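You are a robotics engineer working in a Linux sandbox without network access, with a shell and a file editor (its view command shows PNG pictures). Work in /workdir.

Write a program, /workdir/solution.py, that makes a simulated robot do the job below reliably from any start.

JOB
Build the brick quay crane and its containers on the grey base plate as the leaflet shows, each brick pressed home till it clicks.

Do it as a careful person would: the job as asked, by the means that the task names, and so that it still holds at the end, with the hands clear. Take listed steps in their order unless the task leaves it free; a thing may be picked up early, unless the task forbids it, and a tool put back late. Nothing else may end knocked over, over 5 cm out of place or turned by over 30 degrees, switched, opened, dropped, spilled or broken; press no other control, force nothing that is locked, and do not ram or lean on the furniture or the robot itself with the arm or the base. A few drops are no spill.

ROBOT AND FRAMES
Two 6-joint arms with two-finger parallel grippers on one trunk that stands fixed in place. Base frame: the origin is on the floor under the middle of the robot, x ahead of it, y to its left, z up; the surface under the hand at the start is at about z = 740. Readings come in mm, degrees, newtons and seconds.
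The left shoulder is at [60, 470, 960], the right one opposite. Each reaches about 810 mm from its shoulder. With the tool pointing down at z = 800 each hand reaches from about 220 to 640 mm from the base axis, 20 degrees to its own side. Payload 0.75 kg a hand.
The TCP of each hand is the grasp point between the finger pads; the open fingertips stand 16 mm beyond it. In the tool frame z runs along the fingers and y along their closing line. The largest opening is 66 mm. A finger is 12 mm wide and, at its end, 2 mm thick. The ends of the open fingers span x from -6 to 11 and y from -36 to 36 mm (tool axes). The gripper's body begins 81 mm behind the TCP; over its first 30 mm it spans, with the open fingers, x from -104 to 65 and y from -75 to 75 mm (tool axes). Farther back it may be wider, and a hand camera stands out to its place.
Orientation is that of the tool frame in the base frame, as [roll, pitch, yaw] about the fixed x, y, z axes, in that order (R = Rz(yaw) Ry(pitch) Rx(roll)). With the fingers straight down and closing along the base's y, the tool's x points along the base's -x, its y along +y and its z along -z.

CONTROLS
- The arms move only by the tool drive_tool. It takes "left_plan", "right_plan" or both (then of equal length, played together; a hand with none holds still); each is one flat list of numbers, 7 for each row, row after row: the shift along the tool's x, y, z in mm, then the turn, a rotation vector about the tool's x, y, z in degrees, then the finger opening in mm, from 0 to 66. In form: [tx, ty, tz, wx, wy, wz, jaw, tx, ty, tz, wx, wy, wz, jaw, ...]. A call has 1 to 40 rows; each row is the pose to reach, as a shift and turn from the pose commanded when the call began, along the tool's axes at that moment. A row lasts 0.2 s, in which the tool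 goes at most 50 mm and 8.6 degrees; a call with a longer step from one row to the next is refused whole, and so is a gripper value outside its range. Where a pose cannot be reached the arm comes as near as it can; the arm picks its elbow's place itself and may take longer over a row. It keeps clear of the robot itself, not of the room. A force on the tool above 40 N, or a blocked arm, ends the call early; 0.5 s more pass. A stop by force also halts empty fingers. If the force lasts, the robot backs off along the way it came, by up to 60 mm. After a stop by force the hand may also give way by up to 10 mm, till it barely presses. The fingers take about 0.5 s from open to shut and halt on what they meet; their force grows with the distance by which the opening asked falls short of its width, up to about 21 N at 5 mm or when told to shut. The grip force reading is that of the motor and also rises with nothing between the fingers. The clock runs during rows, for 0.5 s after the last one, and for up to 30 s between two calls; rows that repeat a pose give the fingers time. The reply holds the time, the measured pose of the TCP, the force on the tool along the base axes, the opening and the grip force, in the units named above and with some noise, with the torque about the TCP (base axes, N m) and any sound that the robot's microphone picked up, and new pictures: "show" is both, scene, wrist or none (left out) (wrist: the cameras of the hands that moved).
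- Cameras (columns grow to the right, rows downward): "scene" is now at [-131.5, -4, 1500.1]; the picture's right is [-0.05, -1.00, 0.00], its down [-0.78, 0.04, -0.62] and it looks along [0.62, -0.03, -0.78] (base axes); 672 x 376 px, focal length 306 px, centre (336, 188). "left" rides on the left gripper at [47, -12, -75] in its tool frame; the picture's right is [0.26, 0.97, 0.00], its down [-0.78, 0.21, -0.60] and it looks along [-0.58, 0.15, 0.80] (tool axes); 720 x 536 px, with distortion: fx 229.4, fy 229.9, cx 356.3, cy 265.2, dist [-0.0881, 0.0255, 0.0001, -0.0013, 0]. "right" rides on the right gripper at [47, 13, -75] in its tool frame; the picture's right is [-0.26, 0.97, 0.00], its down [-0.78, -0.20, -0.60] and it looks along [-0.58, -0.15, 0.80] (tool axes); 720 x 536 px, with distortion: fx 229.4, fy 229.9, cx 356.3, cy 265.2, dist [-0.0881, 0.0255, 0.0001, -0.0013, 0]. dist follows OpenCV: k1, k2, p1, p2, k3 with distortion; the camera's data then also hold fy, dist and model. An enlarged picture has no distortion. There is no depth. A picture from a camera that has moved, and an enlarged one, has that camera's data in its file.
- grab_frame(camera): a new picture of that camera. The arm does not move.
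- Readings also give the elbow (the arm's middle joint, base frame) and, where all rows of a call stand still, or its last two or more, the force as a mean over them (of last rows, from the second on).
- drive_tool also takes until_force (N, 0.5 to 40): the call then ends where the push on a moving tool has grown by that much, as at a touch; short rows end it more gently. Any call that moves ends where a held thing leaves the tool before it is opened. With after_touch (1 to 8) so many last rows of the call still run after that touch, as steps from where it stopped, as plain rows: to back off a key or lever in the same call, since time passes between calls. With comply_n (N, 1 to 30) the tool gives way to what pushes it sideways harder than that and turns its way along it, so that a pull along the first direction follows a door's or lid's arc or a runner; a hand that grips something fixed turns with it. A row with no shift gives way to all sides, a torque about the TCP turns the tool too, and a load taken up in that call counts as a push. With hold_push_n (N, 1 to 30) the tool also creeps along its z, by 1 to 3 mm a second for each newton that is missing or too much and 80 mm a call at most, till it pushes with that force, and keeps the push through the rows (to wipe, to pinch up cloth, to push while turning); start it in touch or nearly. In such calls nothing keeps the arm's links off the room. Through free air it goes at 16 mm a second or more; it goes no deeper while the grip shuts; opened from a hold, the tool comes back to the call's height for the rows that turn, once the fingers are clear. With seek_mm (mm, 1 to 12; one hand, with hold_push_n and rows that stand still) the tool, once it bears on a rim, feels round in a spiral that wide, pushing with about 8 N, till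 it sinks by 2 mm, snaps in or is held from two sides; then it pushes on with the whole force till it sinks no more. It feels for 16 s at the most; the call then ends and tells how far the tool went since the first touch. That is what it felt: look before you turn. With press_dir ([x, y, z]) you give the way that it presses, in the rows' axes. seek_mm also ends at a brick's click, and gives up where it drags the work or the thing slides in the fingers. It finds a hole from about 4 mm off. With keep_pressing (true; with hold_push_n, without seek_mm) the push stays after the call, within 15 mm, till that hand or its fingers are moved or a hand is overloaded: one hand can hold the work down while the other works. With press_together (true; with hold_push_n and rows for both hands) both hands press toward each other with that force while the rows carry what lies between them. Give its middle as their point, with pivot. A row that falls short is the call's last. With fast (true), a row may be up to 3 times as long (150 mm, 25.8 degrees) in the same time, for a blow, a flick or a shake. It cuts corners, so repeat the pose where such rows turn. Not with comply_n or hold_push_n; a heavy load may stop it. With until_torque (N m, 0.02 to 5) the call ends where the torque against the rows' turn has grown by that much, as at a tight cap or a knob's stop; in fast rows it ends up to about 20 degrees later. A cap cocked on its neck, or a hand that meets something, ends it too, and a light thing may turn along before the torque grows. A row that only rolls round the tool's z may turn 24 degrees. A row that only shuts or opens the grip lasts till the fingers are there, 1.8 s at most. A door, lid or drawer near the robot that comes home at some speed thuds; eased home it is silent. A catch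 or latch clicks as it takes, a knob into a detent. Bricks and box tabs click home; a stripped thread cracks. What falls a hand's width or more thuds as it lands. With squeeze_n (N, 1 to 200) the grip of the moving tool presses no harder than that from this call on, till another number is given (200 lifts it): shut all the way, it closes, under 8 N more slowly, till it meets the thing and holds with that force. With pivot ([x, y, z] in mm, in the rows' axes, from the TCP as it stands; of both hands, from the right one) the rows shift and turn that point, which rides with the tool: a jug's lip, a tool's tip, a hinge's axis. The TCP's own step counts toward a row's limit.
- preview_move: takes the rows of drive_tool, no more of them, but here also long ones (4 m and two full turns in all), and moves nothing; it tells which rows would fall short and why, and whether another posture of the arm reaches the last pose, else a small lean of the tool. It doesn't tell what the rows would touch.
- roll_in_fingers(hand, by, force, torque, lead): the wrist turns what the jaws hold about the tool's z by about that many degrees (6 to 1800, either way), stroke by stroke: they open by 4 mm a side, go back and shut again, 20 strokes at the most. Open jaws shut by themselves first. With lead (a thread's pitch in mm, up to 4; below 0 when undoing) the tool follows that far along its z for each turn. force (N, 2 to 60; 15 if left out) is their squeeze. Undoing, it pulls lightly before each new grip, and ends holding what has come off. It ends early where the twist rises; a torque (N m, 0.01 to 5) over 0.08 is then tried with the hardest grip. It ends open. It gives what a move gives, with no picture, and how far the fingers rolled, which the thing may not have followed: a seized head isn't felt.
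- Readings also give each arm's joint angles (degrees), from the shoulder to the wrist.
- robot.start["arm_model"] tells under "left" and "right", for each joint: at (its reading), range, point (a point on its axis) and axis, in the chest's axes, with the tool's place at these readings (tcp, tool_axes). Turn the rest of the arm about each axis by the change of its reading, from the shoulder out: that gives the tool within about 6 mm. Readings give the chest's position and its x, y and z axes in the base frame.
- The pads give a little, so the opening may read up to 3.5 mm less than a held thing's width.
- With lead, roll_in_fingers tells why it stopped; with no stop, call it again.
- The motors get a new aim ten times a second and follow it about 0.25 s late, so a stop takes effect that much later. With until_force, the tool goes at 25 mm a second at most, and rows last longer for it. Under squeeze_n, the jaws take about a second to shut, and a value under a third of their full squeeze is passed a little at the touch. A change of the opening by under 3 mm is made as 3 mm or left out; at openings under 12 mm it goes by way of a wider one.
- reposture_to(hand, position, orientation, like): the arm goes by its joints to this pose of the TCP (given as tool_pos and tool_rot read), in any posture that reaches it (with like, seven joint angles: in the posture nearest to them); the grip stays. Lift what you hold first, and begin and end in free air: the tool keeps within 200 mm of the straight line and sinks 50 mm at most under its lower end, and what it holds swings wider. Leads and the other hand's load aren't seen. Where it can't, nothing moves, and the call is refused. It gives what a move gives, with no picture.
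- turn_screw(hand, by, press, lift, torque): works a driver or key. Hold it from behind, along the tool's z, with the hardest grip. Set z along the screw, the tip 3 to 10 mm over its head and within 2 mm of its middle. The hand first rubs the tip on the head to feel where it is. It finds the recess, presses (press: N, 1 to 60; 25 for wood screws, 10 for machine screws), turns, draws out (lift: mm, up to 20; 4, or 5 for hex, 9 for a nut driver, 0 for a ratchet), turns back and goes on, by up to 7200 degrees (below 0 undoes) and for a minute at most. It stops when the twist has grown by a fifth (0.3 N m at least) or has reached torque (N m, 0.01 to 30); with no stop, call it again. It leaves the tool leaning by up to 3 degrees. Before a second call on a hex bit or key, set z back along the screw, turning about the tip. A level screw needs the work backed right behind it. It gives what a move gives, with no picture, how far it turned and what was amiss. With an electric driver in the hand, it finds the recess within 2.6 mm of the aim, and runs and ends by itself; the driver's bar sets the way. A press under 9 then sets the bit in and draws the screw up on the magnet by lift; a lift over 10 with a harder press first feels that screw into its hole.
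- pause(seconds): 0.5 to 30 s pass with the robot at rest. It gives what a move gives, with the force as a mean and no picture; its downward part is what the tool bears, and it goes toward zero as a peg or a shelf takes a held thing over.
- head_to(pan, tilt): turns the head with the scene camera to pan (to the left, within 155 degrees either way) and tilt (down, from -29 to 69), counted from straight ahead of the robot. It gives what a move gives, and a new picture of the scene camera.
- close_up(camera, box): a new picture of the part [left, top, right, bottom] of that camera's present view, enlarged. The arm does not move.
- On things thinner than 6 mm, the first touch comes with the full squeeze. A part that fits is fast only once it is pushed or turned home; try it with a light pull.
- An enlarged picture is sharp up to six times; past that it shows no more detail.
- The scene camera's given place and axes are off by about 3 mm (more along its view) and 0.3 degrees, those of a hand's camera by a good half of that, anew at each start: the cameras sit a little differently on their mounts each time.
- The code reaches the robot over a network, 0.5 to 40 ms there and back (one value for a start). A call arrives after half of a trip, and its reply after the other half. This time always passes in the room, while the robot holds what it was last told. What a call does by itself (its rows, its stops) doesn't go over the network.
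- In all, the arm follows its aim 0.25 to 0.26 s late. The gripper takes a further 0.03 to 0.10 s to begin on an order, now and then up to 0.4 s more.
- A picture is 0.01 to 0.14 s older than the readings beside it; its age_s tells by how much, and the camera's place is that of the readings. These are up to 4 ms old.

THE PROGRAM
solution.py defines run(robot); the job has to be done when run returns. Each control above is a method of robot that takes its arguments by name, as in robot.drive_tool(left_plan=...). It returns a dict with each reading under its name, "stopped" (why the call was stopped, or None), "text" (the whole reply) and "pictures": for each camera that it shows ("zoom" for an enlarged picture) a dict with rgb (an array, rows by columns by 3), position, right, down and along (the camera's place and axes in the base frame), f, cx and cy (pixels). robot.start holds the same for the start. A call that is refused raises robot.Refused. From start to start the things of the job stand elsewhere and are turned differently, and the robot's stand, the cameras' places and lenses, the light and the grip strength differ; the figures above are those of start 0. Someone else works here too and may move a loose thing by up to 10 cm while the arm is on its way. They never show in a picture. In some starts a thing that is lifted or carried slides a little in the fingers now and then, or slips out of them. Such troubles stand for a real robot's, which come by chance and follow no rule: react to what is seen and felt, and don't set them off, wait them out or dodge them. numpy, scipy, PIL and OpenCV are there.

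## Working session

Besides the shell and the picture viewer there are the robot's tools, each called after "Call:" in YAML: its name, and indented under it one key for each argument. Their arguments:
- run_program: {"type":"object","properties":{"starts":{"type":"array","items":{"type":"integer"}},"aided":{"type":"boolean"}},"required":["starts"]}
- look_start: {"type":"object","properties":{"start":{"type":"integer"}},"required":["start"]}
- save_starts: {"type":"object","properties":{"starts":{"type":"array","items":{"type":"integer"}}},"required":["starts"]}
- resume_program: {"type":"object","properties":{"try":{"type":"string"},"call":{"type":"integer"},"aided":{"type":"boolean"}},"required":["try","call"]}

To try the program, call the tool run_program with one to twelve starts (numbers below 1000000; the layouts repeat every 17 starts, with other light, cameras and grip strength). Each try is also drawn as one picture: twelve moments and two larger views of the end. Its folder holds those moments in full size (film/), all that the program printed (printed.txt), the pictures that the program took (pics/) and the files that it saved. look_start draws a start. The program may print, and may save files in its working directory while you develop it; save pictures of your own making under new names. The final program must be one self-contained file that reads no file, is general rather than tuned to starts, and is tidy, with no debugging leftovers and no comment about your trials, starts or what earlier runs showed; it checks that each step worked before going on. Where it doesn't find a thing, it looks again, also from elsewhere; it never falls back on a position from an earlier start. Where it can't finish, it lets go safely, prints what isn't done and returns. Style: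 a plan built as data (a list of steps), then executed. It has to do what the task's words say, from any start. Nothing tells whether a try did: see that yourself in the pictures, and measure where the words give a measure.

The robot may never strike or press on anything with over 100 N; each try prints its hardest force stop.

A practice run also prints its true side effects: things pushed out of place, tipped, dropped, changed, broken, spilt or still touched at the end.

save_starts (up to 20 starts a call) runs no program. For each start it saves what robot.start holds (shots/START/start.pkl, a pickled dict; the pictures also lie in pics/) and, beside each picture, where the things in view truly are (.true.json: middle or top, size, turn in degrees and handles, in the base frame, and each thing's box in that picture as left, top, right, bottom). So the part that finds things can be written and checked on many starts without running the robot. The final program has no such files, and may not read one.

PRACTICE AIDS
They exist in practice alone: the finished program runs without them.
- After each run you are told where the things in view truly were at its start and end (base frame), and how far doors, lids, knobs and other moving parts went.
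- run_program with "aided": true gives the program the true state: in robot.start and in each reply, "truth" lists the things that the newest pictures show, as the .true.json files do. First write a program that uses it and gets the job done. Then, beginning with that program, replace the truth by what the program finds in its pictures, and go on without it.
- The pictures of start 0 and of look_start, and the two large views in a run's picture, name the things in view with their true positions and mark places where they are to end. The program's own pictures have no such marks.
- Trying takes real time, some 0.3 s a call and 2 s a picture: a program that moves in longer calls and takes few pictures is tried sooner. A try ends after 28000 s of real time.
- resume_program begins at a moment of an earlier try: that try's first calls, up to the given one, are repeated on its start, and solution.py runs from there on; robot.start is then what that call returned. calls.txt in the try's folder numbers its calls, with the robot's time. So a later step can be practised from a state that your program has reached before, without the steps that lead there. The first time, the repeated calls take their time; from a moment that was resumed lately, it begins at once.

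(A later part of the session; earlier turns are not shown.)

View /workdir/runs/002_start0/film.png

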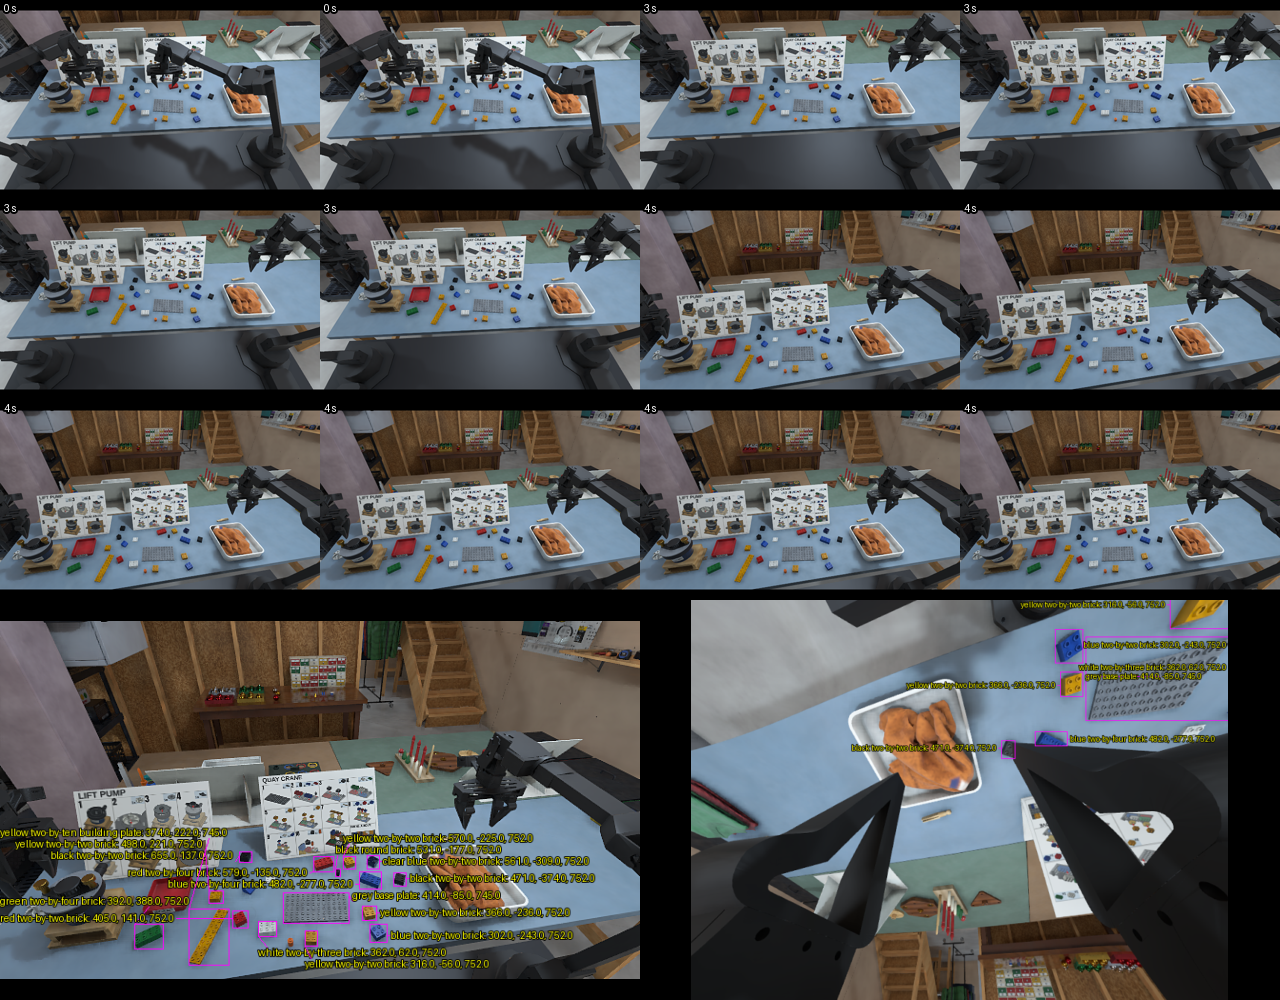

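```bash
cd /workdir; cat > solution.py <<'EOF'
import numpy as np, cv2, pickle
def run(robot):
    out=[]
    n=5
    R=[]
    for i in range(1,n+1):
        R+=[-170*i/n,-70*i/n,10*i/n,0,0,0,66]
    r=robot.drive_tool(right_plan=R,show='wrist')
    out.append(r['pictures']['right'])
    for y in (200,280,360,440):
        for x in (210,320,430):
            r=robot.close_up(camera='right',box=[x,y,x+125,y+93])
            out.append(r['pictures']['zoom'])
    R=[]
    for i in range(1,n+1):
        R+=[0,-90*i/n,0,0,0,0,66]
    r=robot.drive_tool(right_plan=R,show='wrist')
    out.append(r['pictures']['right'])
    for y in (200,280,360,440):
        for x in (210,320,430):
            r=robot.close_up(camera='right',box=[x,y,x+125,y+93])
            out.append(r['pictures']['zoom'])
    pickle.dump(out,open('o.pkl','wb'))
EOF
```

```text
(no output)
```

Call:
run_program:
  starts: [0]
  aided: true

```text
start 0: the program ran to its end; ended at 5 s after 26 calls; force stops 0; side effects: none; picture: runs/003_start0/film.png
truly, at the start (base frame, mm): grey base plate middle [414.0, -85.0, 745.0], turned 83.0 degrees; red two-by-four brick middle [579.0, -135.0, 752.0], turned -77.0 degrees; blue two-by-four brick middle [482.0, -277.0, 752.0], turned 54.0 degrees; black round brick middle [531.0, -177.0, 752.0], turned 23.0 degrees; black two-by-two brick middle [655.0, 137.0, 752.0], turned -104.0 degrees; black two-by-two brick middle [471.0, -374.0, 752.0], turned 148.0 degrees; green two-by-four brick middle [392.0, 388.0, 752.0], turned 113.0 degrees; white two-by-three brick middle [362.0, 62.0, 752.0], turned 87.0 degrees; yellow two-by-two brick middle [498.0, 221.0, 752.0], turned -7.0 degrees; yellow two-by-two brick middle [316.0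, -56.0, 752.0], turned -11.0 degrees; yellow two-by-two brick middle [570.0, -225.0, 752.0], turned -77.0 degrees; yellow two-by-two brick middle [366.0, -236.0, 752.0], turned 3.0 degrees; yellow two-by-ten building plate middle [374.0, 222.0, 745.0], turned -21.0 degrees; blue two-by-two brick middle [302.0, -243.0, 752.0], turned 19.0 degrees; red two-by-two brick middle [405.0, 141.0, 752.0], turned -156.0 degrees; clear blue two-by-two brick middle [561.0, -309.0, 752.0], turned -47.0 degrees
truly, at the end (base frame, mm): grey base plate middle [414.0, -85.0, 745.0], turned 83.0 degrees; red two-by-four brick middle [579.0, -135.0, 752.0], turned -77.0 degrees; blue two-by-four brick middle [482.0, -277.0, 752.0], turned 54.0 degrees; black round brick middle [531.0, -177.0, 752.0], turned 23.0 degrees; black two-by-two brick middle [655.0, 137.0, 752.0], turned -104.0 degrees; black two-by-two brick middle [471.0, -374.0, 752.0], turned 148.0 degrees; green two-by-four brick middle [392.0, 388.0, 752.0], turned 113.0 degrees; white two-by-three brick middle [362.0, 62.0, 752.0], turned 87.0 degrees; yellow two-by-two brick middle [498.0, 221.0, 752.0], turned -7.0 degrees; yellow two-by-two brick middle [316.0, -56.0, 752.0], turned -11.0 degrees; yellow two-by-two brick middle [570.0, -225.0, 752.0], turned -77.0 degrees; yellow two-by-two brick middle [366.0, -236.0, 752.0], turned 3.0 degrees; yellow two-by-ten building plate middle [374.0, 222.0, 745.0], turned -21.0 degrees; blue two-by-two brick middle [302.0, -243.0, 752.0], turned 19.0 degrees; red two-by-two brick middle [405.0, 141.0, 752.0], turned -156.0 degrees; clear blue two-by-two brick middle [561.0, -309.0, 752.0], turned -47.0 degrees
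```

```bash
cd /workdir; python3 -c "
import pickle,cv2,numpy as np
o=pickle.load(open('runs/003_start0/o.pkl','rb'))
for p in o[:3]: print({a:(b if a!='rgb' else b.shape) for a,b in p.items()})
ims=[]
for k in (0,13):
    base=o[k]
    # virtual camera looking at leaflet
    al=np.array([0.85,0,-0.53]); al/=np.linalg.norm(al); ri=np.array([0,-1.,0]); dn=np.cross(al,ri)
    W,H,f=2600,2200,1500
    Kv=np.array([[f,0,W/2],[0,f,H/2],[0,0,1]]); Rv=np.array([ri,dn,al])
    can=np.zeros((H,W,3),np.uint8)
    for p in o[k+1:k+13]:
        K=np.array([[p['f'],0,p['cx']],[0,p['f'],p['cy']],[0,0,1]]); R=np.array([p['right'],p['down'],p['along']])
        Hm=Kv@Rv@R.T@np.linalg.inv(K)
        w=cv2.warpPerspective(p['rgb'][:,:,::-1],Hm,(W,H)); m=cv2.warpPerspective(np.ones(p['rgb'].shape[:2],np.float32),Hm,(W,H))>0.99
        can[m]=w[m]
    cv2.imwrite(f'/tmp/leaf{k}.png',can); ims.append(cv2.resize(can,None,fx=.35,fy=.35,interpolation=cv2.INTER_AREA))
cv2.imwrite('/tmp/a.png',np.hstack(ims))
"
```

```text
{'position': array([ 427.7,  -89. , 1070.9]), 'right': array([ 0.2525,  0.9675, -0.0159]), 'down': array([ 0.7853, -0.1953,  0.5875]), 'along': array([ 0.5653, -0.1608, -0.8091]), 'f': 229.4, 'cx': 356.3, 'cy': 265.2, 'fy': 229.9, 'dist': array([-0.0881,  0.0255,  0.0001, -0.0013,  0.    ]), 'model': 'radial', 'age_s': 0.071, 'rgb': (536, 720, 3)}
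{'position': array([ 427.8,  -89. , 1070.9]), 'right': array([ 0.2525,  0.9675, -0.0158]), 'down': array([ 0.7852, -0.1953,  0.5876]), 'along': array([ 0.5654, -0.1607, -0.809 ]), 'f': 1265.7, 'cx': 837.6, 'cy': 377.3, 'age_s': 0.097, 'rgb': (540, 720, 3)}
{'position': array([ 427.8,  -89. , 1070.9]), 'right': array([ 0.2525,  0.9675, -0.0158]), 'down': array([ 0.7852, -0.1953,  0.5876]), 'along': array([ 0.5654, -0.1607, -0.809 ]), 'f': 1297.5, 'cx': 207.1, 'cy': 378.1, 'age_s': 0.091, 'rgb': (540, 720, 3)}
```

View /tmp/a.png

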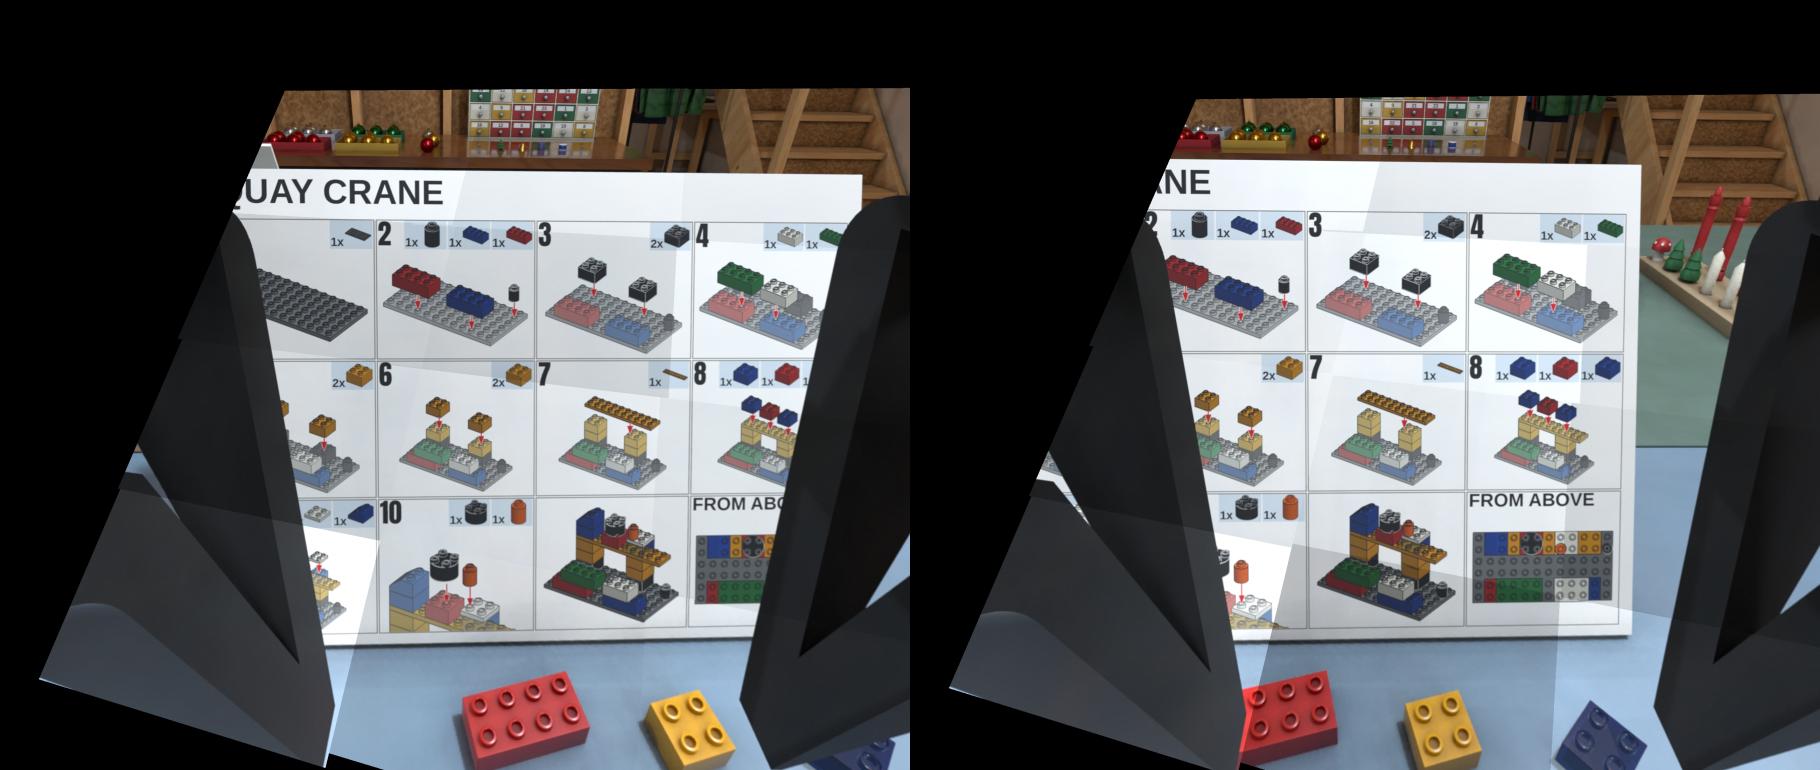

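```bash
cd /workdir; python3 -c "
import cv2,numpy as np
a=cv2.imread('/tmp/leaf0.png'); b=cv2.imread('/tmp/leaf13.png')
cv2.imwrite('/tmp/a.png',cv2.resize(b[1390:1800,1130:2050],None,fx=2.1,fy=2.1,interpolation=cv2.INTER_CUBIC))
cv2.imwrite('/tmp/b.png',cv2.resize(np.hstack([a[620:1030,1075:1985],b[600:1010,1590:2050]]),None,fx=1.45,fy=1.45,interpolation=cv2.INTER_CUBIC))
cv2.imwrite('/tmp/c.png',cv2.resize(np.hstack([b[1000:1410,1590:2050],a[1410:1820,840:1530]]),None,fx=1.7,fy=1.7,interpolation=cv2.INTER_CUBIC))
"
```

```text
(no output)
```

View /tmp/a.png

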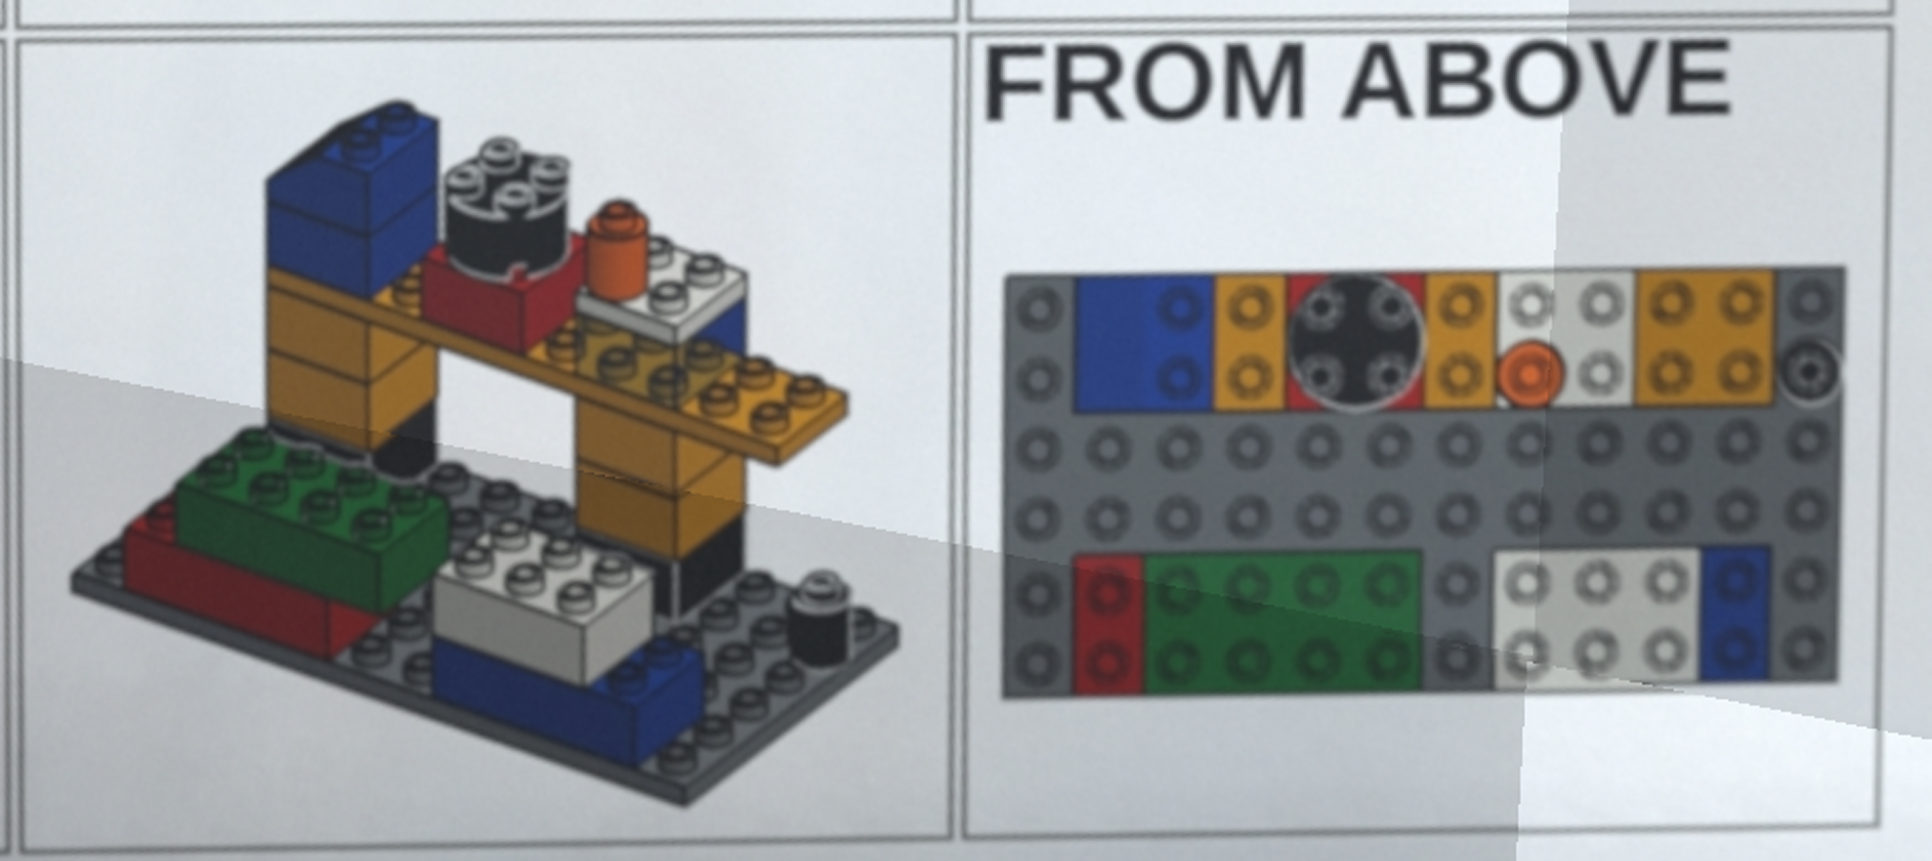

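View /tmp/b.png

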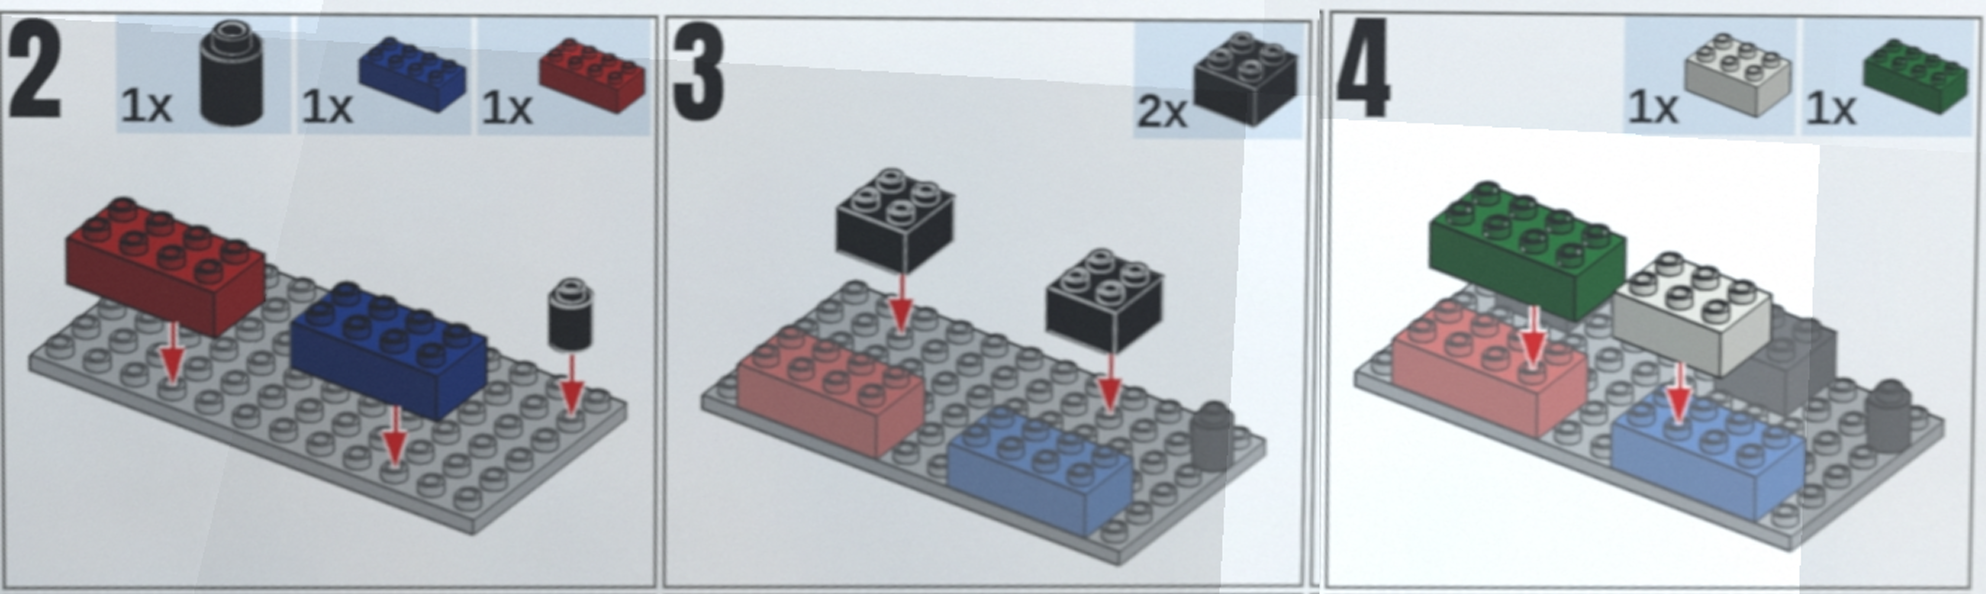

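View /tmp/c.png

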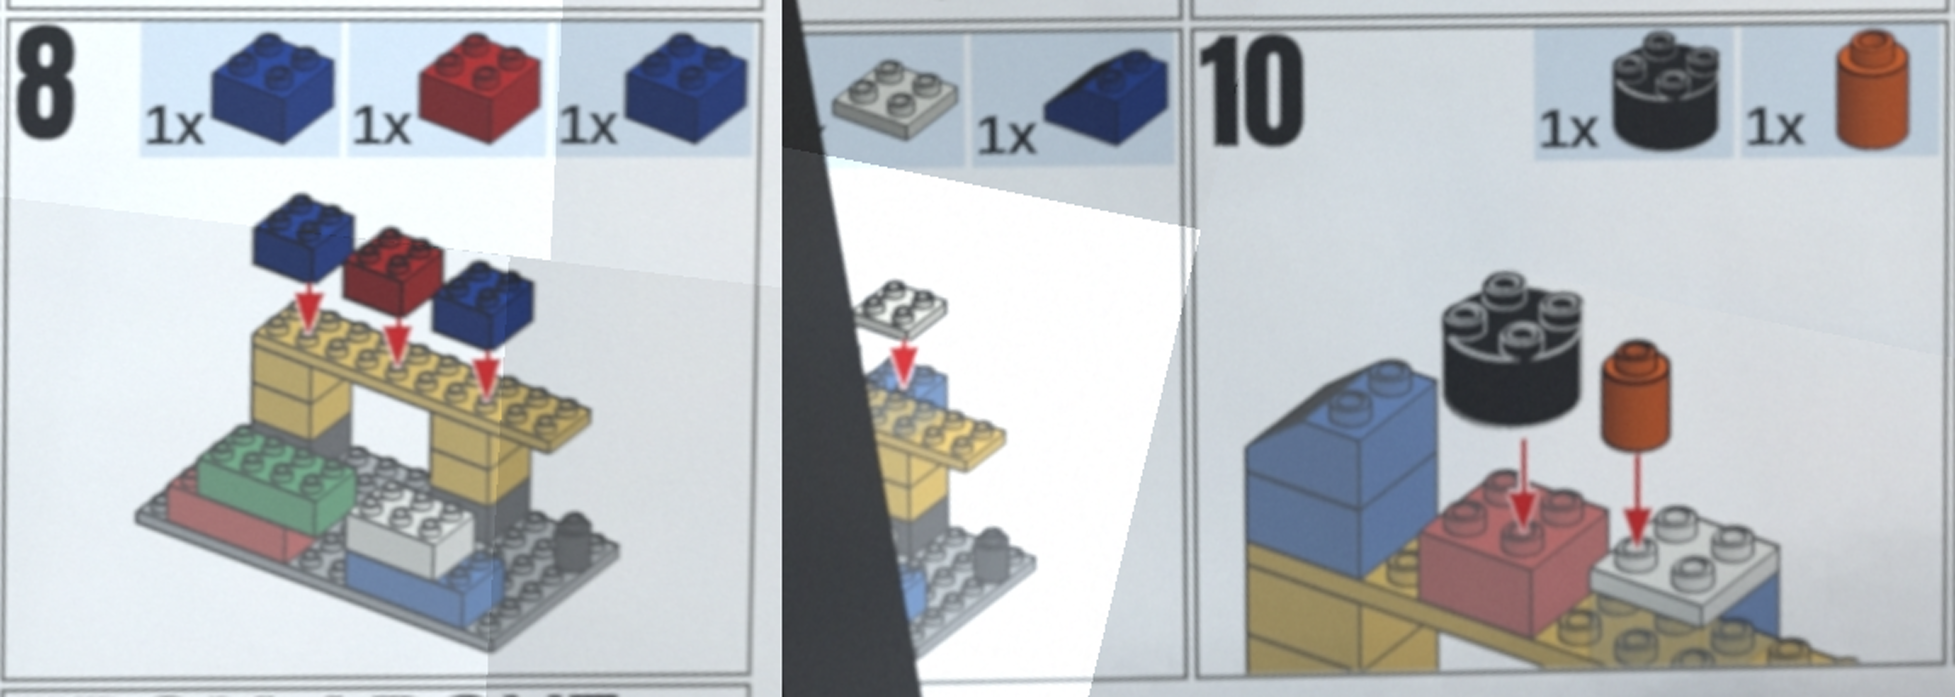

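```bash
cd /workdir
python3 -c "
import json,numpy as np
for i in range(17):
    th=json.load(open(f'shots/{i}/pics/000_scene.true.json'))['things']
    s=''
    for t in th:
        c=np.array(t['centre'][:2]); dl=np.hypot(*(c-[60,470])); dr=np.hypot(*(c-[60,-470]))
        if 'base' in t['name']:
            a=np.radians(t['yaw']); u=np.array([np.cos(a),np.sin(a)]); v=np.array([-u[1],u[0]])
            m=[max(np.hypot(*(c+sg*(p*u+q*v)-[60,-470])) for p,q in [(-48,-32),(48,-32),(88,24),(-64,32),(32,32)]) for sg in (1,-1)]
            s+=f'{i} n={len(th)} plate {c} yaw {t[\"yaw\"]} maxreach {np.round(m)} | '
            nl=0
        else:
            if dr>590: nl+=1
            if min(dl,dr)>590: s+=f'{t[\"name\"][:18]} L{dl:.0f} R{dr:.0f}; '
    print(s,'left:',nl)
"
```

```text
0 n=16 plate [414. -85.] yaw 83.0 maxreach [585. 594.] | red two-by-four br L797 R618; black two-by-two b L682 R850;  left: 7
1 n=16 plate [401. -73.] yaw 90.0 maxreach [581. 593.] | black round brick L592 R776; black two-by-two b L618 R649; yellow two-by-two  L678 R828; yellow two-by-ten  L727 R613;  left: 7
2 n=16 plate [418. -75.] yaw 86.0 maxreach [592. 603.] | red two-by-four br L723 R612; white two-by-three L638 R765;  left: 6
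3 n=16 plate [ 405. -143.] yaw 90.0 maxreach [532. 543.] | black two-by-two b L780 R614; yellow two-by-two  L613 R791; red two-by-two bri L611 R717;  left: 5
4 n=16 plate [ 511. -122.] yaw -58.0 maxreach [611. 608.] | black round brick L658 R831; yellow two-by-two  L683 R714; red two-by-two bri L597 R737;  left: 6
5 n=16 plate [401. -73.] yaw 90.0 maxreach [581. 593.] | black two-by-two b L681 R844; black two-by-two b L601 R710; yellow two-by-two  L735 R613; red two-by-two bri L593 R799;  left: 8
6 n=16 plate [ 344. -135.] yaw 102.0 maxreach [494. 505.] | black round brick L684 R624; yellow two-by-two  L591 R837;  left: 7
7 n=16 plate [ 386. -108.] yaw -173.0 maxreach [544. 571.] | black two-by-two b L744 R603; yellow two-by-two  L689 R887;  left: 7
8 n=16 plate [ 447. -117.] yaw 91.0 maxreach [580. 591.] | white two-by-three L676 R827; yellow two-by-two  L630 R866; yellow two-by-ten  L676 R723;  left: 6
9 n=16 plate [ 400. -276.] yaw 93.0 maxreach [443. 451.] | yellow two-by-ten  L596 R601;  left: 3
10 n=16 plate [453. -17.] yaw 95.0 maxreach [656. 668.] | red two-by-four br L688 R747; black round brick L694 R960; yellow two-by-two  L722 R639; blue two-by-two br L846 R633; red two-by-two bri L616 R869; clear blue two-by- L773 R681;  left: 10
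11 n=16 plate [ 401. -273.] yaw 90.0 maxreach [446. 455.] | green two-by-four  L628 R674; red two-by-two bri L838 R705;  left: 2
12 n=16 plate [395. -67.] yaw 86.0 maxreach [586. 595.] | green two-by-four  L634 R838; white two-by-three L661 R627; yellow two-by-two  L615 R732;  left: 7
13 n=16 plate [387. -90.] yaw 86.0 maxreach [562. 572.] | red two-by-four br L699 R666; white two-by-three L603 R674; yellow two-by-two  L639 R789;  left: 7
14 n=16 plate [ 446. -224.] yaw 92.0 maxreach [510. 519.] | black round brick L658 R779; black two-by-two b L748 R610; yellow two-by-ten  L593 R659; red two-by-two bri L668 R683;  left: 7
15 n=16 plate [ 401. -173.] yaw 90.0 maxreach [508. 519.] | white two-by-three L691 R722; yellow two-by-two  L672 R646;  left: 5
16 n=16 plate [ 396. -131.] yaw -91.0 maxreach [546. 534.] | yellow two-by-two  L802 R606; red two-by-two bri L742 R613;  left: 5
```

Call:
save_starts:
  starts: [17,18,21,34,38]

```text
shots/17: start.pkl, pics/000_scene.true.json, pics/000_right.true.json, pics/000_left.true.json
shots/18: start.pkl, pics/000_scene.true.json, pics/000_right.true.json, pics/000_left.true.json
shots/21: start.pkl, pics/000_scene.true.json, pics/000_right.true.json, pics/000_left.true.json
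shots/34: start.pkl, pics/000_scene.true.json, pics/000_right.true.json, pics/000_left.true.json
shots/38: start.pkl, pics/000_scene.true.json, pics/000_right.true.json, pics/000_left.true.json
```

```bash
cd /workdir; python3 -c "
import json,numpy as np,pickle
for i in (0,17,34,1,18,4,21,38,10):
    th=json.load(open(f'shots/{i}/pics/000_scene.true.json'))['things']
    d=pickle.load(open(f'shots/{i}/start.pkl','rb'))
    print(i,[(t['centre'],t['yaw']) for t in th[:4]], d['chest position'], d['pictures']['scene']['f'], d['pictures']['right']['f'],d['pictures']['right']['dist'])
"; grep -v "^$" /dev/null; python3 -c "
import pickle,numpy as np
from scipy.spatial.transform import Rotation as Ro
np.set_printoptions(precision=3,suppress=True)
for i in range(6):
    d=pickle.load(open(f'/workdir/shots/{i}/start.pkl','rb'))
    for h in ('left','right'):
        R=Ro.from_euler('xyz',d[h+'_tool_rot'],degrees=True).as_matrix(); p=d['pictures'][h]
        print(i,h,R.T@(p['position']-d[h+'_tool_pos']),R.T@p['right'],R.T@p['along'],p['f'],p['cx'],p['cy'])
"
```

```text
0 [([414.0, -85.0, 745.0], 83.0), ([579.0, -135.0, 752.0], -77.0), ([482.0, -277.0, 752.0], 54.0), ([531.0, -177.0, 752.0], 23.0)] [-0.0, 0.2, 960.2] 305.9 229.4 [-0.0881  0.0255  0.0001 -0.0013  0.    ]
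17 [([414.0, -85.0, 745.0], 83.0), ([579.0, -135.0, 752.0], -77.0), ([482.0, -277.0, 752.0], 54.0), ([531.0, -177.0, 752.0], 23.0)] [-0.2, -0.0, 959.8] 301.9 229.4 [-0.0881  0.0255  0.0001 -0.0013  0.    ]
34 [([414.0, -85.0, 745.0], 83.0), ([579.0, -134.0, 752.0], -77.0), ([483.0, -277.0, 752.0], 54.0), ([531.0, -176.0, 752.0], 23.0)] [-0.1, -0.1, 960.0] 280.4 229.4 [-0.0881  0.0255  0.0001 -0.0013  0.    ]
1 [([401.0, -73.0, 745.0], 90.0), ([297.0, -269.0, 752.0], 80.0), ([441.0, -257.0, 752.0], -90.0), ([547.0, 134.0, 752.0], -115.0)] [0.1, 0.0, 959.9] 242.7 229.4 [-0.0881  0.0255  0.0001 -0.0013  0.    ]
18 [([401.0, -73.0, 745.0], 90.0), ([297.0, -269.0, 752.0], 80.0), ([441.0, -257.0, 752.0], -90.0), ([547.0, 134.0, 752.0], -115.0)] [-0.1, -0.0, 960.1] 253.6 229.4 [-0.0881  0.0255  0.0001 -0.0013  0.    ]
4 [([511.0, -122.0, 745.0], -58.0), ([577.0, -286.0, 752.0], 88.0), ([343.0, -72.0, 752.0], -68.0), ([627.0, 137.0, 752.0], -139.0)] [-0.0, -0.1, 960.0] 272.1 229.4 [-0.0881  0.0255  0.0001 -0.0013  0.    ]
21 [([511.0, -122.0, 745.0], -58.0), ([577.0, -286.0, 752.0], 88.0), ([343.0, -72.0, 752.0], -68.0), ([627.0, 137.0, 752.0], -139.0)] [-0.0, 0.1, 960.0] 267.8 229.4 [-0.0881  0.0255  0.0001 -0.0013  0.    ]
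38 [([511.0, -122.0, 745.0], -58.0), ([577.0, -286.0, 752.0], 88.0), ([343.0, -72.0, 752.0], -68.0), ([627.0, 137.0, 752.0], -139.0)] [0.0, -0.0, 959.9] 232.1 229.4 [-0.0881  0.0255  0.0001 -0.0013  0.    ]
10 [([453.0, -17.0, 745.0], 95.0), ([601.0, 45.0, 752.0], 59.0), ([417.0, -231.0, 752.0], -67.0), ([713.0, 234.0, 752.0], 151.0)] [-0.1, -0.1, 960.1] 296.5 229.4 [-0.0881  0.0255  0.0001 -0.0013  0.    ]
0 left [ 46.83  -12.997 -74.934] [0.256 0.967 0.   ] [-0.577  0.152  0.803] 229.4 356.3 265.2
0 right [ 46.654  11.798 -76.188] [-0.256  0.967  0.001] [-0.577 -0.154  0.802] 229.4 356.3 265.2
1 left [ 47.266 -12.861 -75.372] [0.256 0.967 0.001] [-0.577  0.151  0.803] 229.4 356.3 265.2
1 right [ 46.6    11.71  -76.245] [-0.256  0.967  0.001] [-0.577 -0.153  0.802] 229.4 356.3 265.2
2 left [ 46.962 -12.835 -74.999] [ 0.256  0.967 -0.001] [-0.576  0.154  0.803] 229.4 356.3 265.2
2 right [ 46.73   11.715 -75.864] [-0.256  0.967 -0.001] [-0.577 -0.152  0.803] 229.4 356.3 265.2
3 left [ 47.134 -12.99  -74.724] [ 0.255  0.967 -0.001] [-0.577  0.153  0.803] 229.4 356.3 265.2
3 right [ 46.488  11.863 -76.206] [-0.257  0.966 -0.   ] [-0.576 -0.153  0.803] 229.4 356.3 265.2
4 left [ 46.837 -13.146 -74.98 ] [0.256 0.967 0.001] [-0.577  0.152  0.803] 229.4 356.3 265.2
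4 right [ 46.555  11.53  -76.163] [-0.255  0.967 -0.   ] [-0.577 -0.152  0.803] 229.4 356.3 265.2
5 left [ 46.839 -12.845 -75.076] [0.256 0.967 0.001] [-0.578  0.152  0.801] 229.4 356.3 265.2
5 right [ 46.801  11.577 -76.364] [-0.258  0.966  0.001] [-0.578 -0.155  0.802] 229.4 356.3 265.2
```

```bash
mkdir -p /workdir/dev; cd /workdir; cat > dev/xlib.py <<'EOF'
import numpy as np, cv2, pickle
from scipy.spatial.transform import Rotation as Ro
np.set_printoptions(precision=1,suppress=True,linewidth=200)
def Rz(a): return Ro.from_euler('z',a,degrees=True).as_matrix()
DOWN=np.diag([-1.,1,-1])
class X:
    def __init__(s,robot): s.robot=robot; s.r=robot.start; s.log=[]; s.jaw={h:(66 if s.r[h+'_gripper_force']<3 else 0) for h in ('left','right')}
    def call(s,name,tag='',h='right',**k):
        r=getattr(s.robot,name)(**k)
        if 'right_tool_pos' in r: s.r=r
        s.log.append((tag,name,k,r))
        extra=[l for l in r['text'].split('\n') if not l.startswith(('left_','right_','chest','head pan','t:','left joints','right joints','truth'))]
        if 'right_tool_pos' in r: print(len(s.log),tag,r['t'],r[h+'_tool_pos'],r[h+'_tool_rot'],'F',r[h+'_wrist_force'],'gap',r[h+'_finger_gap'],r[h+'_gripper_force'],r['stopped'],extra)
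        return r
    def pose(s,h='right'): return np.array(s.r[h+'_tool_pos']),Ro.from_euler('xyz',s.r[h+'_tool_rot'],degrees=True).as_matrix()
    def go(s,p,R=None,h='right',jaw=None,step=30,tag='go',hold=0,**k):
        p0,R0=s.pose(h)
        return s.rel(np.array(p)-p0,None if R is None else Ro.from_matrix(R@R0.T).as_rotvec(degrees=True),h,jaw,step,tag,hold,**k)
    def rel(s,d,w=None,h='right',jaw=None,step=30,tag='rel',hold=0,**k):
        p0,R0=s.pose(h)
        if jaw is not None: s.jaw[h]=jaw
        d=R0.T@np.array(d,float); w=np.zeros(3) if w is None else R0.T@np.array(w,float)
        n=int(max(1,np.ceil(np.linalg.norm(d)/step),np.ceil(np.linalg.norm(w)/7)))
        rows=[]
        for i in list(range(1,n+1))+[n]*hold: rows+=list(d*i/n)+list(w*i/n)+[s.jaw[h]]
        return s.call('drive_tool',tag,h,**{h+'_plan':[float(v) for v in rows]},**k)
    def pic(s,tag,h='right',box=None):
        if box is None: return s.call('grab_frame',tag,h,camera=h)
        return s.call('close_up',tag,h,camera=h,box=box)
    def tr(s,r,*names):
        for t in r.get('truth',[]):
            if any(n in t['name'] for n in names): print('    truth',t['name'],t['centre'],t['yaw'],t['tilt'],t['foot_top_z'])
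    def dump(s): pickle.dump(s.log,open('log.pkl','wb'))
EOF
cat > dev/e1.py <<'EOF'
def run(robot):
    x=X(robot)
    try:
        R=Rz(54)@DOWN
        x.go([482,-277,880],R); x.go([482,-277,880],R); x.pic('hi')
        x.go([482,-277,810],R); x.go([482,-277,810],R); x.pic('mid'); x.pic('midz',box=[170,60,550,343])
        x.go([482,-277,775],R)
        x.rel([0,0,-30],until_force=5,step=2,tag='touch'); x.pic('touch')
        z=x.pose()[0][2]
        x.go([482,-277,z+7],R); x.go([482,-277,z+7],R)
        x.rel([0,0,0],jaw=0,hold=2,tag='close'); x.tr(x.pic('closed'),'blue two-by-four')
        x.rel([0,0,60],tag='lift'); x.tr(x.pic('held'),'blue two-by-four'); x.pic('heldz',box=[170,60,550,343])
        u=Rz(83)@[-1,0,0]; v=Rz(83)@[0,-1,0]
        c=np.array([414,-85,0])+48*u-32*v
        R=Rz(83)@DOWN
        x.go(c+[0,0,820],R); x.go(c+[0,0,790],R); x.go(c+[0,0,790],R)
        print('target',c)
        r=x.pic('over'); x.tr(r,'blue two-by-four','base'); x.pic('overz',box=[120,0,600,357])
        for i in range(2):
            t=[t for t in r['truth'] if 'blue two-by-four' in t['name']][0]
            x.rel([c[0]-t['centre'][0],c[1]-t['centre'][1],0],[0,0,83-t['yaw']])
            r=x.pic('over'); x.tr(r,'blue two-by-four','base')
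        x.rel([0,0,-35],until_force=4,step=2,tag='touch'); r=x.pic('touch'); x.tr(r,'blue two-by-four','base')
        x.rel([0,0,0],hold=10,hold_push_n=20,seek_mm=4,tag='seek'); r=x.pic('seek'); x.tr(r,'blue two-by-four','base')
        x.rel([0,0,0],jaw=45,hold=2,tag='open'); x.rel([0,0,50]); r=x.pic('done'); x.tr(r,'blue two-by-four','base')
    finally: x.dump()
EOF
cat dev/xlib.py dev/e1.py > solution.py
```

```text
(no output)
```

Call:
run_program:
  starts: [0]
  aided: true

```text
start 0: the program ran to its end; ended at 42 s after 33 calls; force stops 0; side effects: none; picture: runs/005_start0/film.png
truly, at the start (base frame, mm): grey base plate middle [414.0, -85.0, 745.0], turned 83.0 degrees; red two-by-four brick middle [579.0, -135.0, 752.0], turned -77.0 degrees; blue two-by-four brick middle [482.0, -277.0, 752.0], turned 54.0 degrees; black round brick middle [531.0, -177.0, 752.0], turned 23.0 degrees; black two-by-two brick middle [655.0, 137.0, 752.0], turned -104.0 degrees; black two-by-two brick middle [471.0, -374.0, 752.0], turned 148.0 degrees; green two-by-four brick middle [392.0, 388.0, 752.0], turned 113.0 degrees; white two-by-three brick middle [362.0, 62.0, 752.0], turned 87.0 degrees; yellow two-by-two brick middle [498.0, 221.0, 752.0], turned -7.0 degrees; yellow two-by-two brick middle [316.0, -56.0, 752.0], turned -11.0 degrees; yellow two-by-two brick middle [570.0, -225.0, 752.0], turned -77.0 degrees; yellow two-by-two brick middle [366.0, -236.0, 752.0], turned 3.0 degrees; yellow two-by-ten building plate middle [374.0, 222.0, 745.0], turned -21.0 degrees; blue two-by-two brick middle [302.0, -243.0, 752.0], turned 19.0 degrees; red two-by-two brick middle [405.0, 141.0, 752.0], turned -156.0 degrees; clear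 blue two-by-two brick middle [561.0, -309.0, 752.0], turned -47.0 degrees
truly, at the end (base frame, mm): grey base plate middle [409.0, -80.0, 745.0], turned 83.0 degrees; red two-by-four brick middle [579.0, -135.0, 752.0], turned -77.0 degrees; blue two-by-four brick middle [372.0, -122.0, 762.0], turned 82.0 degrees; black round brick middle [531.0, -177.0, 752.0], turned 23.0 degrees; black two-by-two brick middle [655.0, 137.0, 752.0], turned -104.0 degrees; black two-by-two brick middle [471.0, -374.0, 752.0], turned 148.0 degrees; green two-by-four brick middle [392.0, 388.0, 752.0], turned 113.0 degrees; white two-by-three brick middle [362.0, 62.0, 752.0], turned 87.0 degrees; yellow two-by-two brick middle [498.0, 221.0, 752.0], turned -7.0 degrees; yellow two-by-two brick middle [316.0, -56.0, 752.0], turned -11.0 degrees; yellow two-by-two brick middle [570.0, -225.0, 752.0], turned -77.0 degrees; yellow two-by-two brick middle [366.0, -236.0, 752.0], turned 3.0 degrees; yellow two-by-ten building plate middle [374.0, 222.0, 745.0], turned -21.0 degrees; blue two-by-two brick middle [302.0, -243.0, 752.0], turned 19.0 degrees; red two-by-two brick middle [405.0, 141.0, 752.0], turned -156.0 degrees; clear blue two-by-two brick middle [561.0, -309.0, 752.0], turned -47.0 degrees
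0] [179.7, -0.2, -126.0] F [12.8, 5.9, -0.6] gap 30.6 20.7 None []
    truth blue two-by-four brick [481.0, -277.0, 752.0] 54.0 0 [740.0, 763.0]
15 lift 13.3 [478.0, -278.2, 819.2] [179.6, -0.4, -126.0] F [-0.1, 0.0, -7.0] gap 30.6 20.8 None []
    truth blue two-by-four brick [479.0, -278.0, 809.0] 53.0 0 [798.0, 821.0]
18 go 15.4 [377.5, -129.3, 829.8] [-178.7, 0.3, -97.2] F [-7.3, -7.3, -0.6] gap 30.6 20.8 None []
19 go 16.4 [377.1, -129.3, 792.2] [179.9, -0.5, -96.9] F [-7.8, -7.4, 3.7] gap 30.6 21.2 None []
20 go 17.1 [379.1, -126.2, 791.6] [-179.6, 0.4, -96.8] F [-0.8, -0.5, 3.9] gap 30.6 21.3 None []
target [ 376.4 -128.7    0. ]
    truth grey base plate [414.0, -85.0, 745.0] 83.0 0 [740.0, 751.0]
    truth blue two-by-four brick [380.0, -126.0, 781.0] 83.0 1 [769.0, 794.0]
23 rel 18.0 [375.7, -130.2, 786.7] [-179.9, 0.0, -96.8] F [5.0, 4.9, -1.2] gap 30.6 20.6 None []
    truth grey base plate [414.0, -85.0, 745.0] 83.0 0 [740.0, 751.0]
    truth blue two-by-four brick [377.0, -130.0, 776.0] 83.0 0 [764.0, 788.0]
25 rel 18.8 [375.6, -130.3, 786.5] [-179.9, 0.0, -96.8] F [4.4, 4.5, -0.8] gap 30.6 20.5 None []
    truth grey base plate [414.0, -85.0, 745.0] 83.0 0 [740.0, 751.0]
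    truth blue two-by-four brick [377.0, -130.0, 776.0] 83.0 0 [764.0, 788.0]
27 touch 20.4 [376.3, -128.8, 784.8] [-179.8, 0.5, -96.8] F [2.4, 1.2, -1.7] gap 30.6 20.9 stopped in row 5 (right hand): the force on the tool changed by as much as was asked; the commanded pose now lies on the row's line, as far along as the tool got ["stopped in row 5 (right hand): the force on the tool changed by as much as was asked; the commanded pose now lies on the row's line, as far along as the tool got"]
    truth grey base plate [414.0, -85.0, 745.0] 83.0 0 [740.0, 751.0]
    truth blue two-by-four brick [377.0, -128.0, 775.0] 83.0 1 [762.0, 787.0]
29 seek 38.9 [373.2, -123.4, 771.6] [-179.3, 1.2, -97.2] F [-7.0, -9.8, 14.8] gap 30.6 21.6 None ['the right tool went since the first touch: [-4.8, 3.5, -0.7]']
    truth grey base plate [410.0, -80.0, 745.0] 83.0 0 [740.0, 751.0]
    truth blue two-by-four brick [374.0, -123.0, 762.0] 82.0 0 [751.0, 774.0]
31 open 41.1 [374.0, -122.8, 772.1] [-179.2, 1.4, -97.2] F [5.1, 5.7, 0.9] gap 44.6 0.0 None []
32 rel 42.0 [367.3, -127.9, 800.9] [179.4, -0.6, -97.2] F [0.4, 0.3, -6.5] gap 44.6 0.1 None []
    truth grey base plate [409.0, -80.0, 745.0] 83.0 0 [740.0, 751.0]
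    truth blue two-by-four brick [372.0, -122.0, 762.0] 82.0 0 [750.0, 774.0]
```

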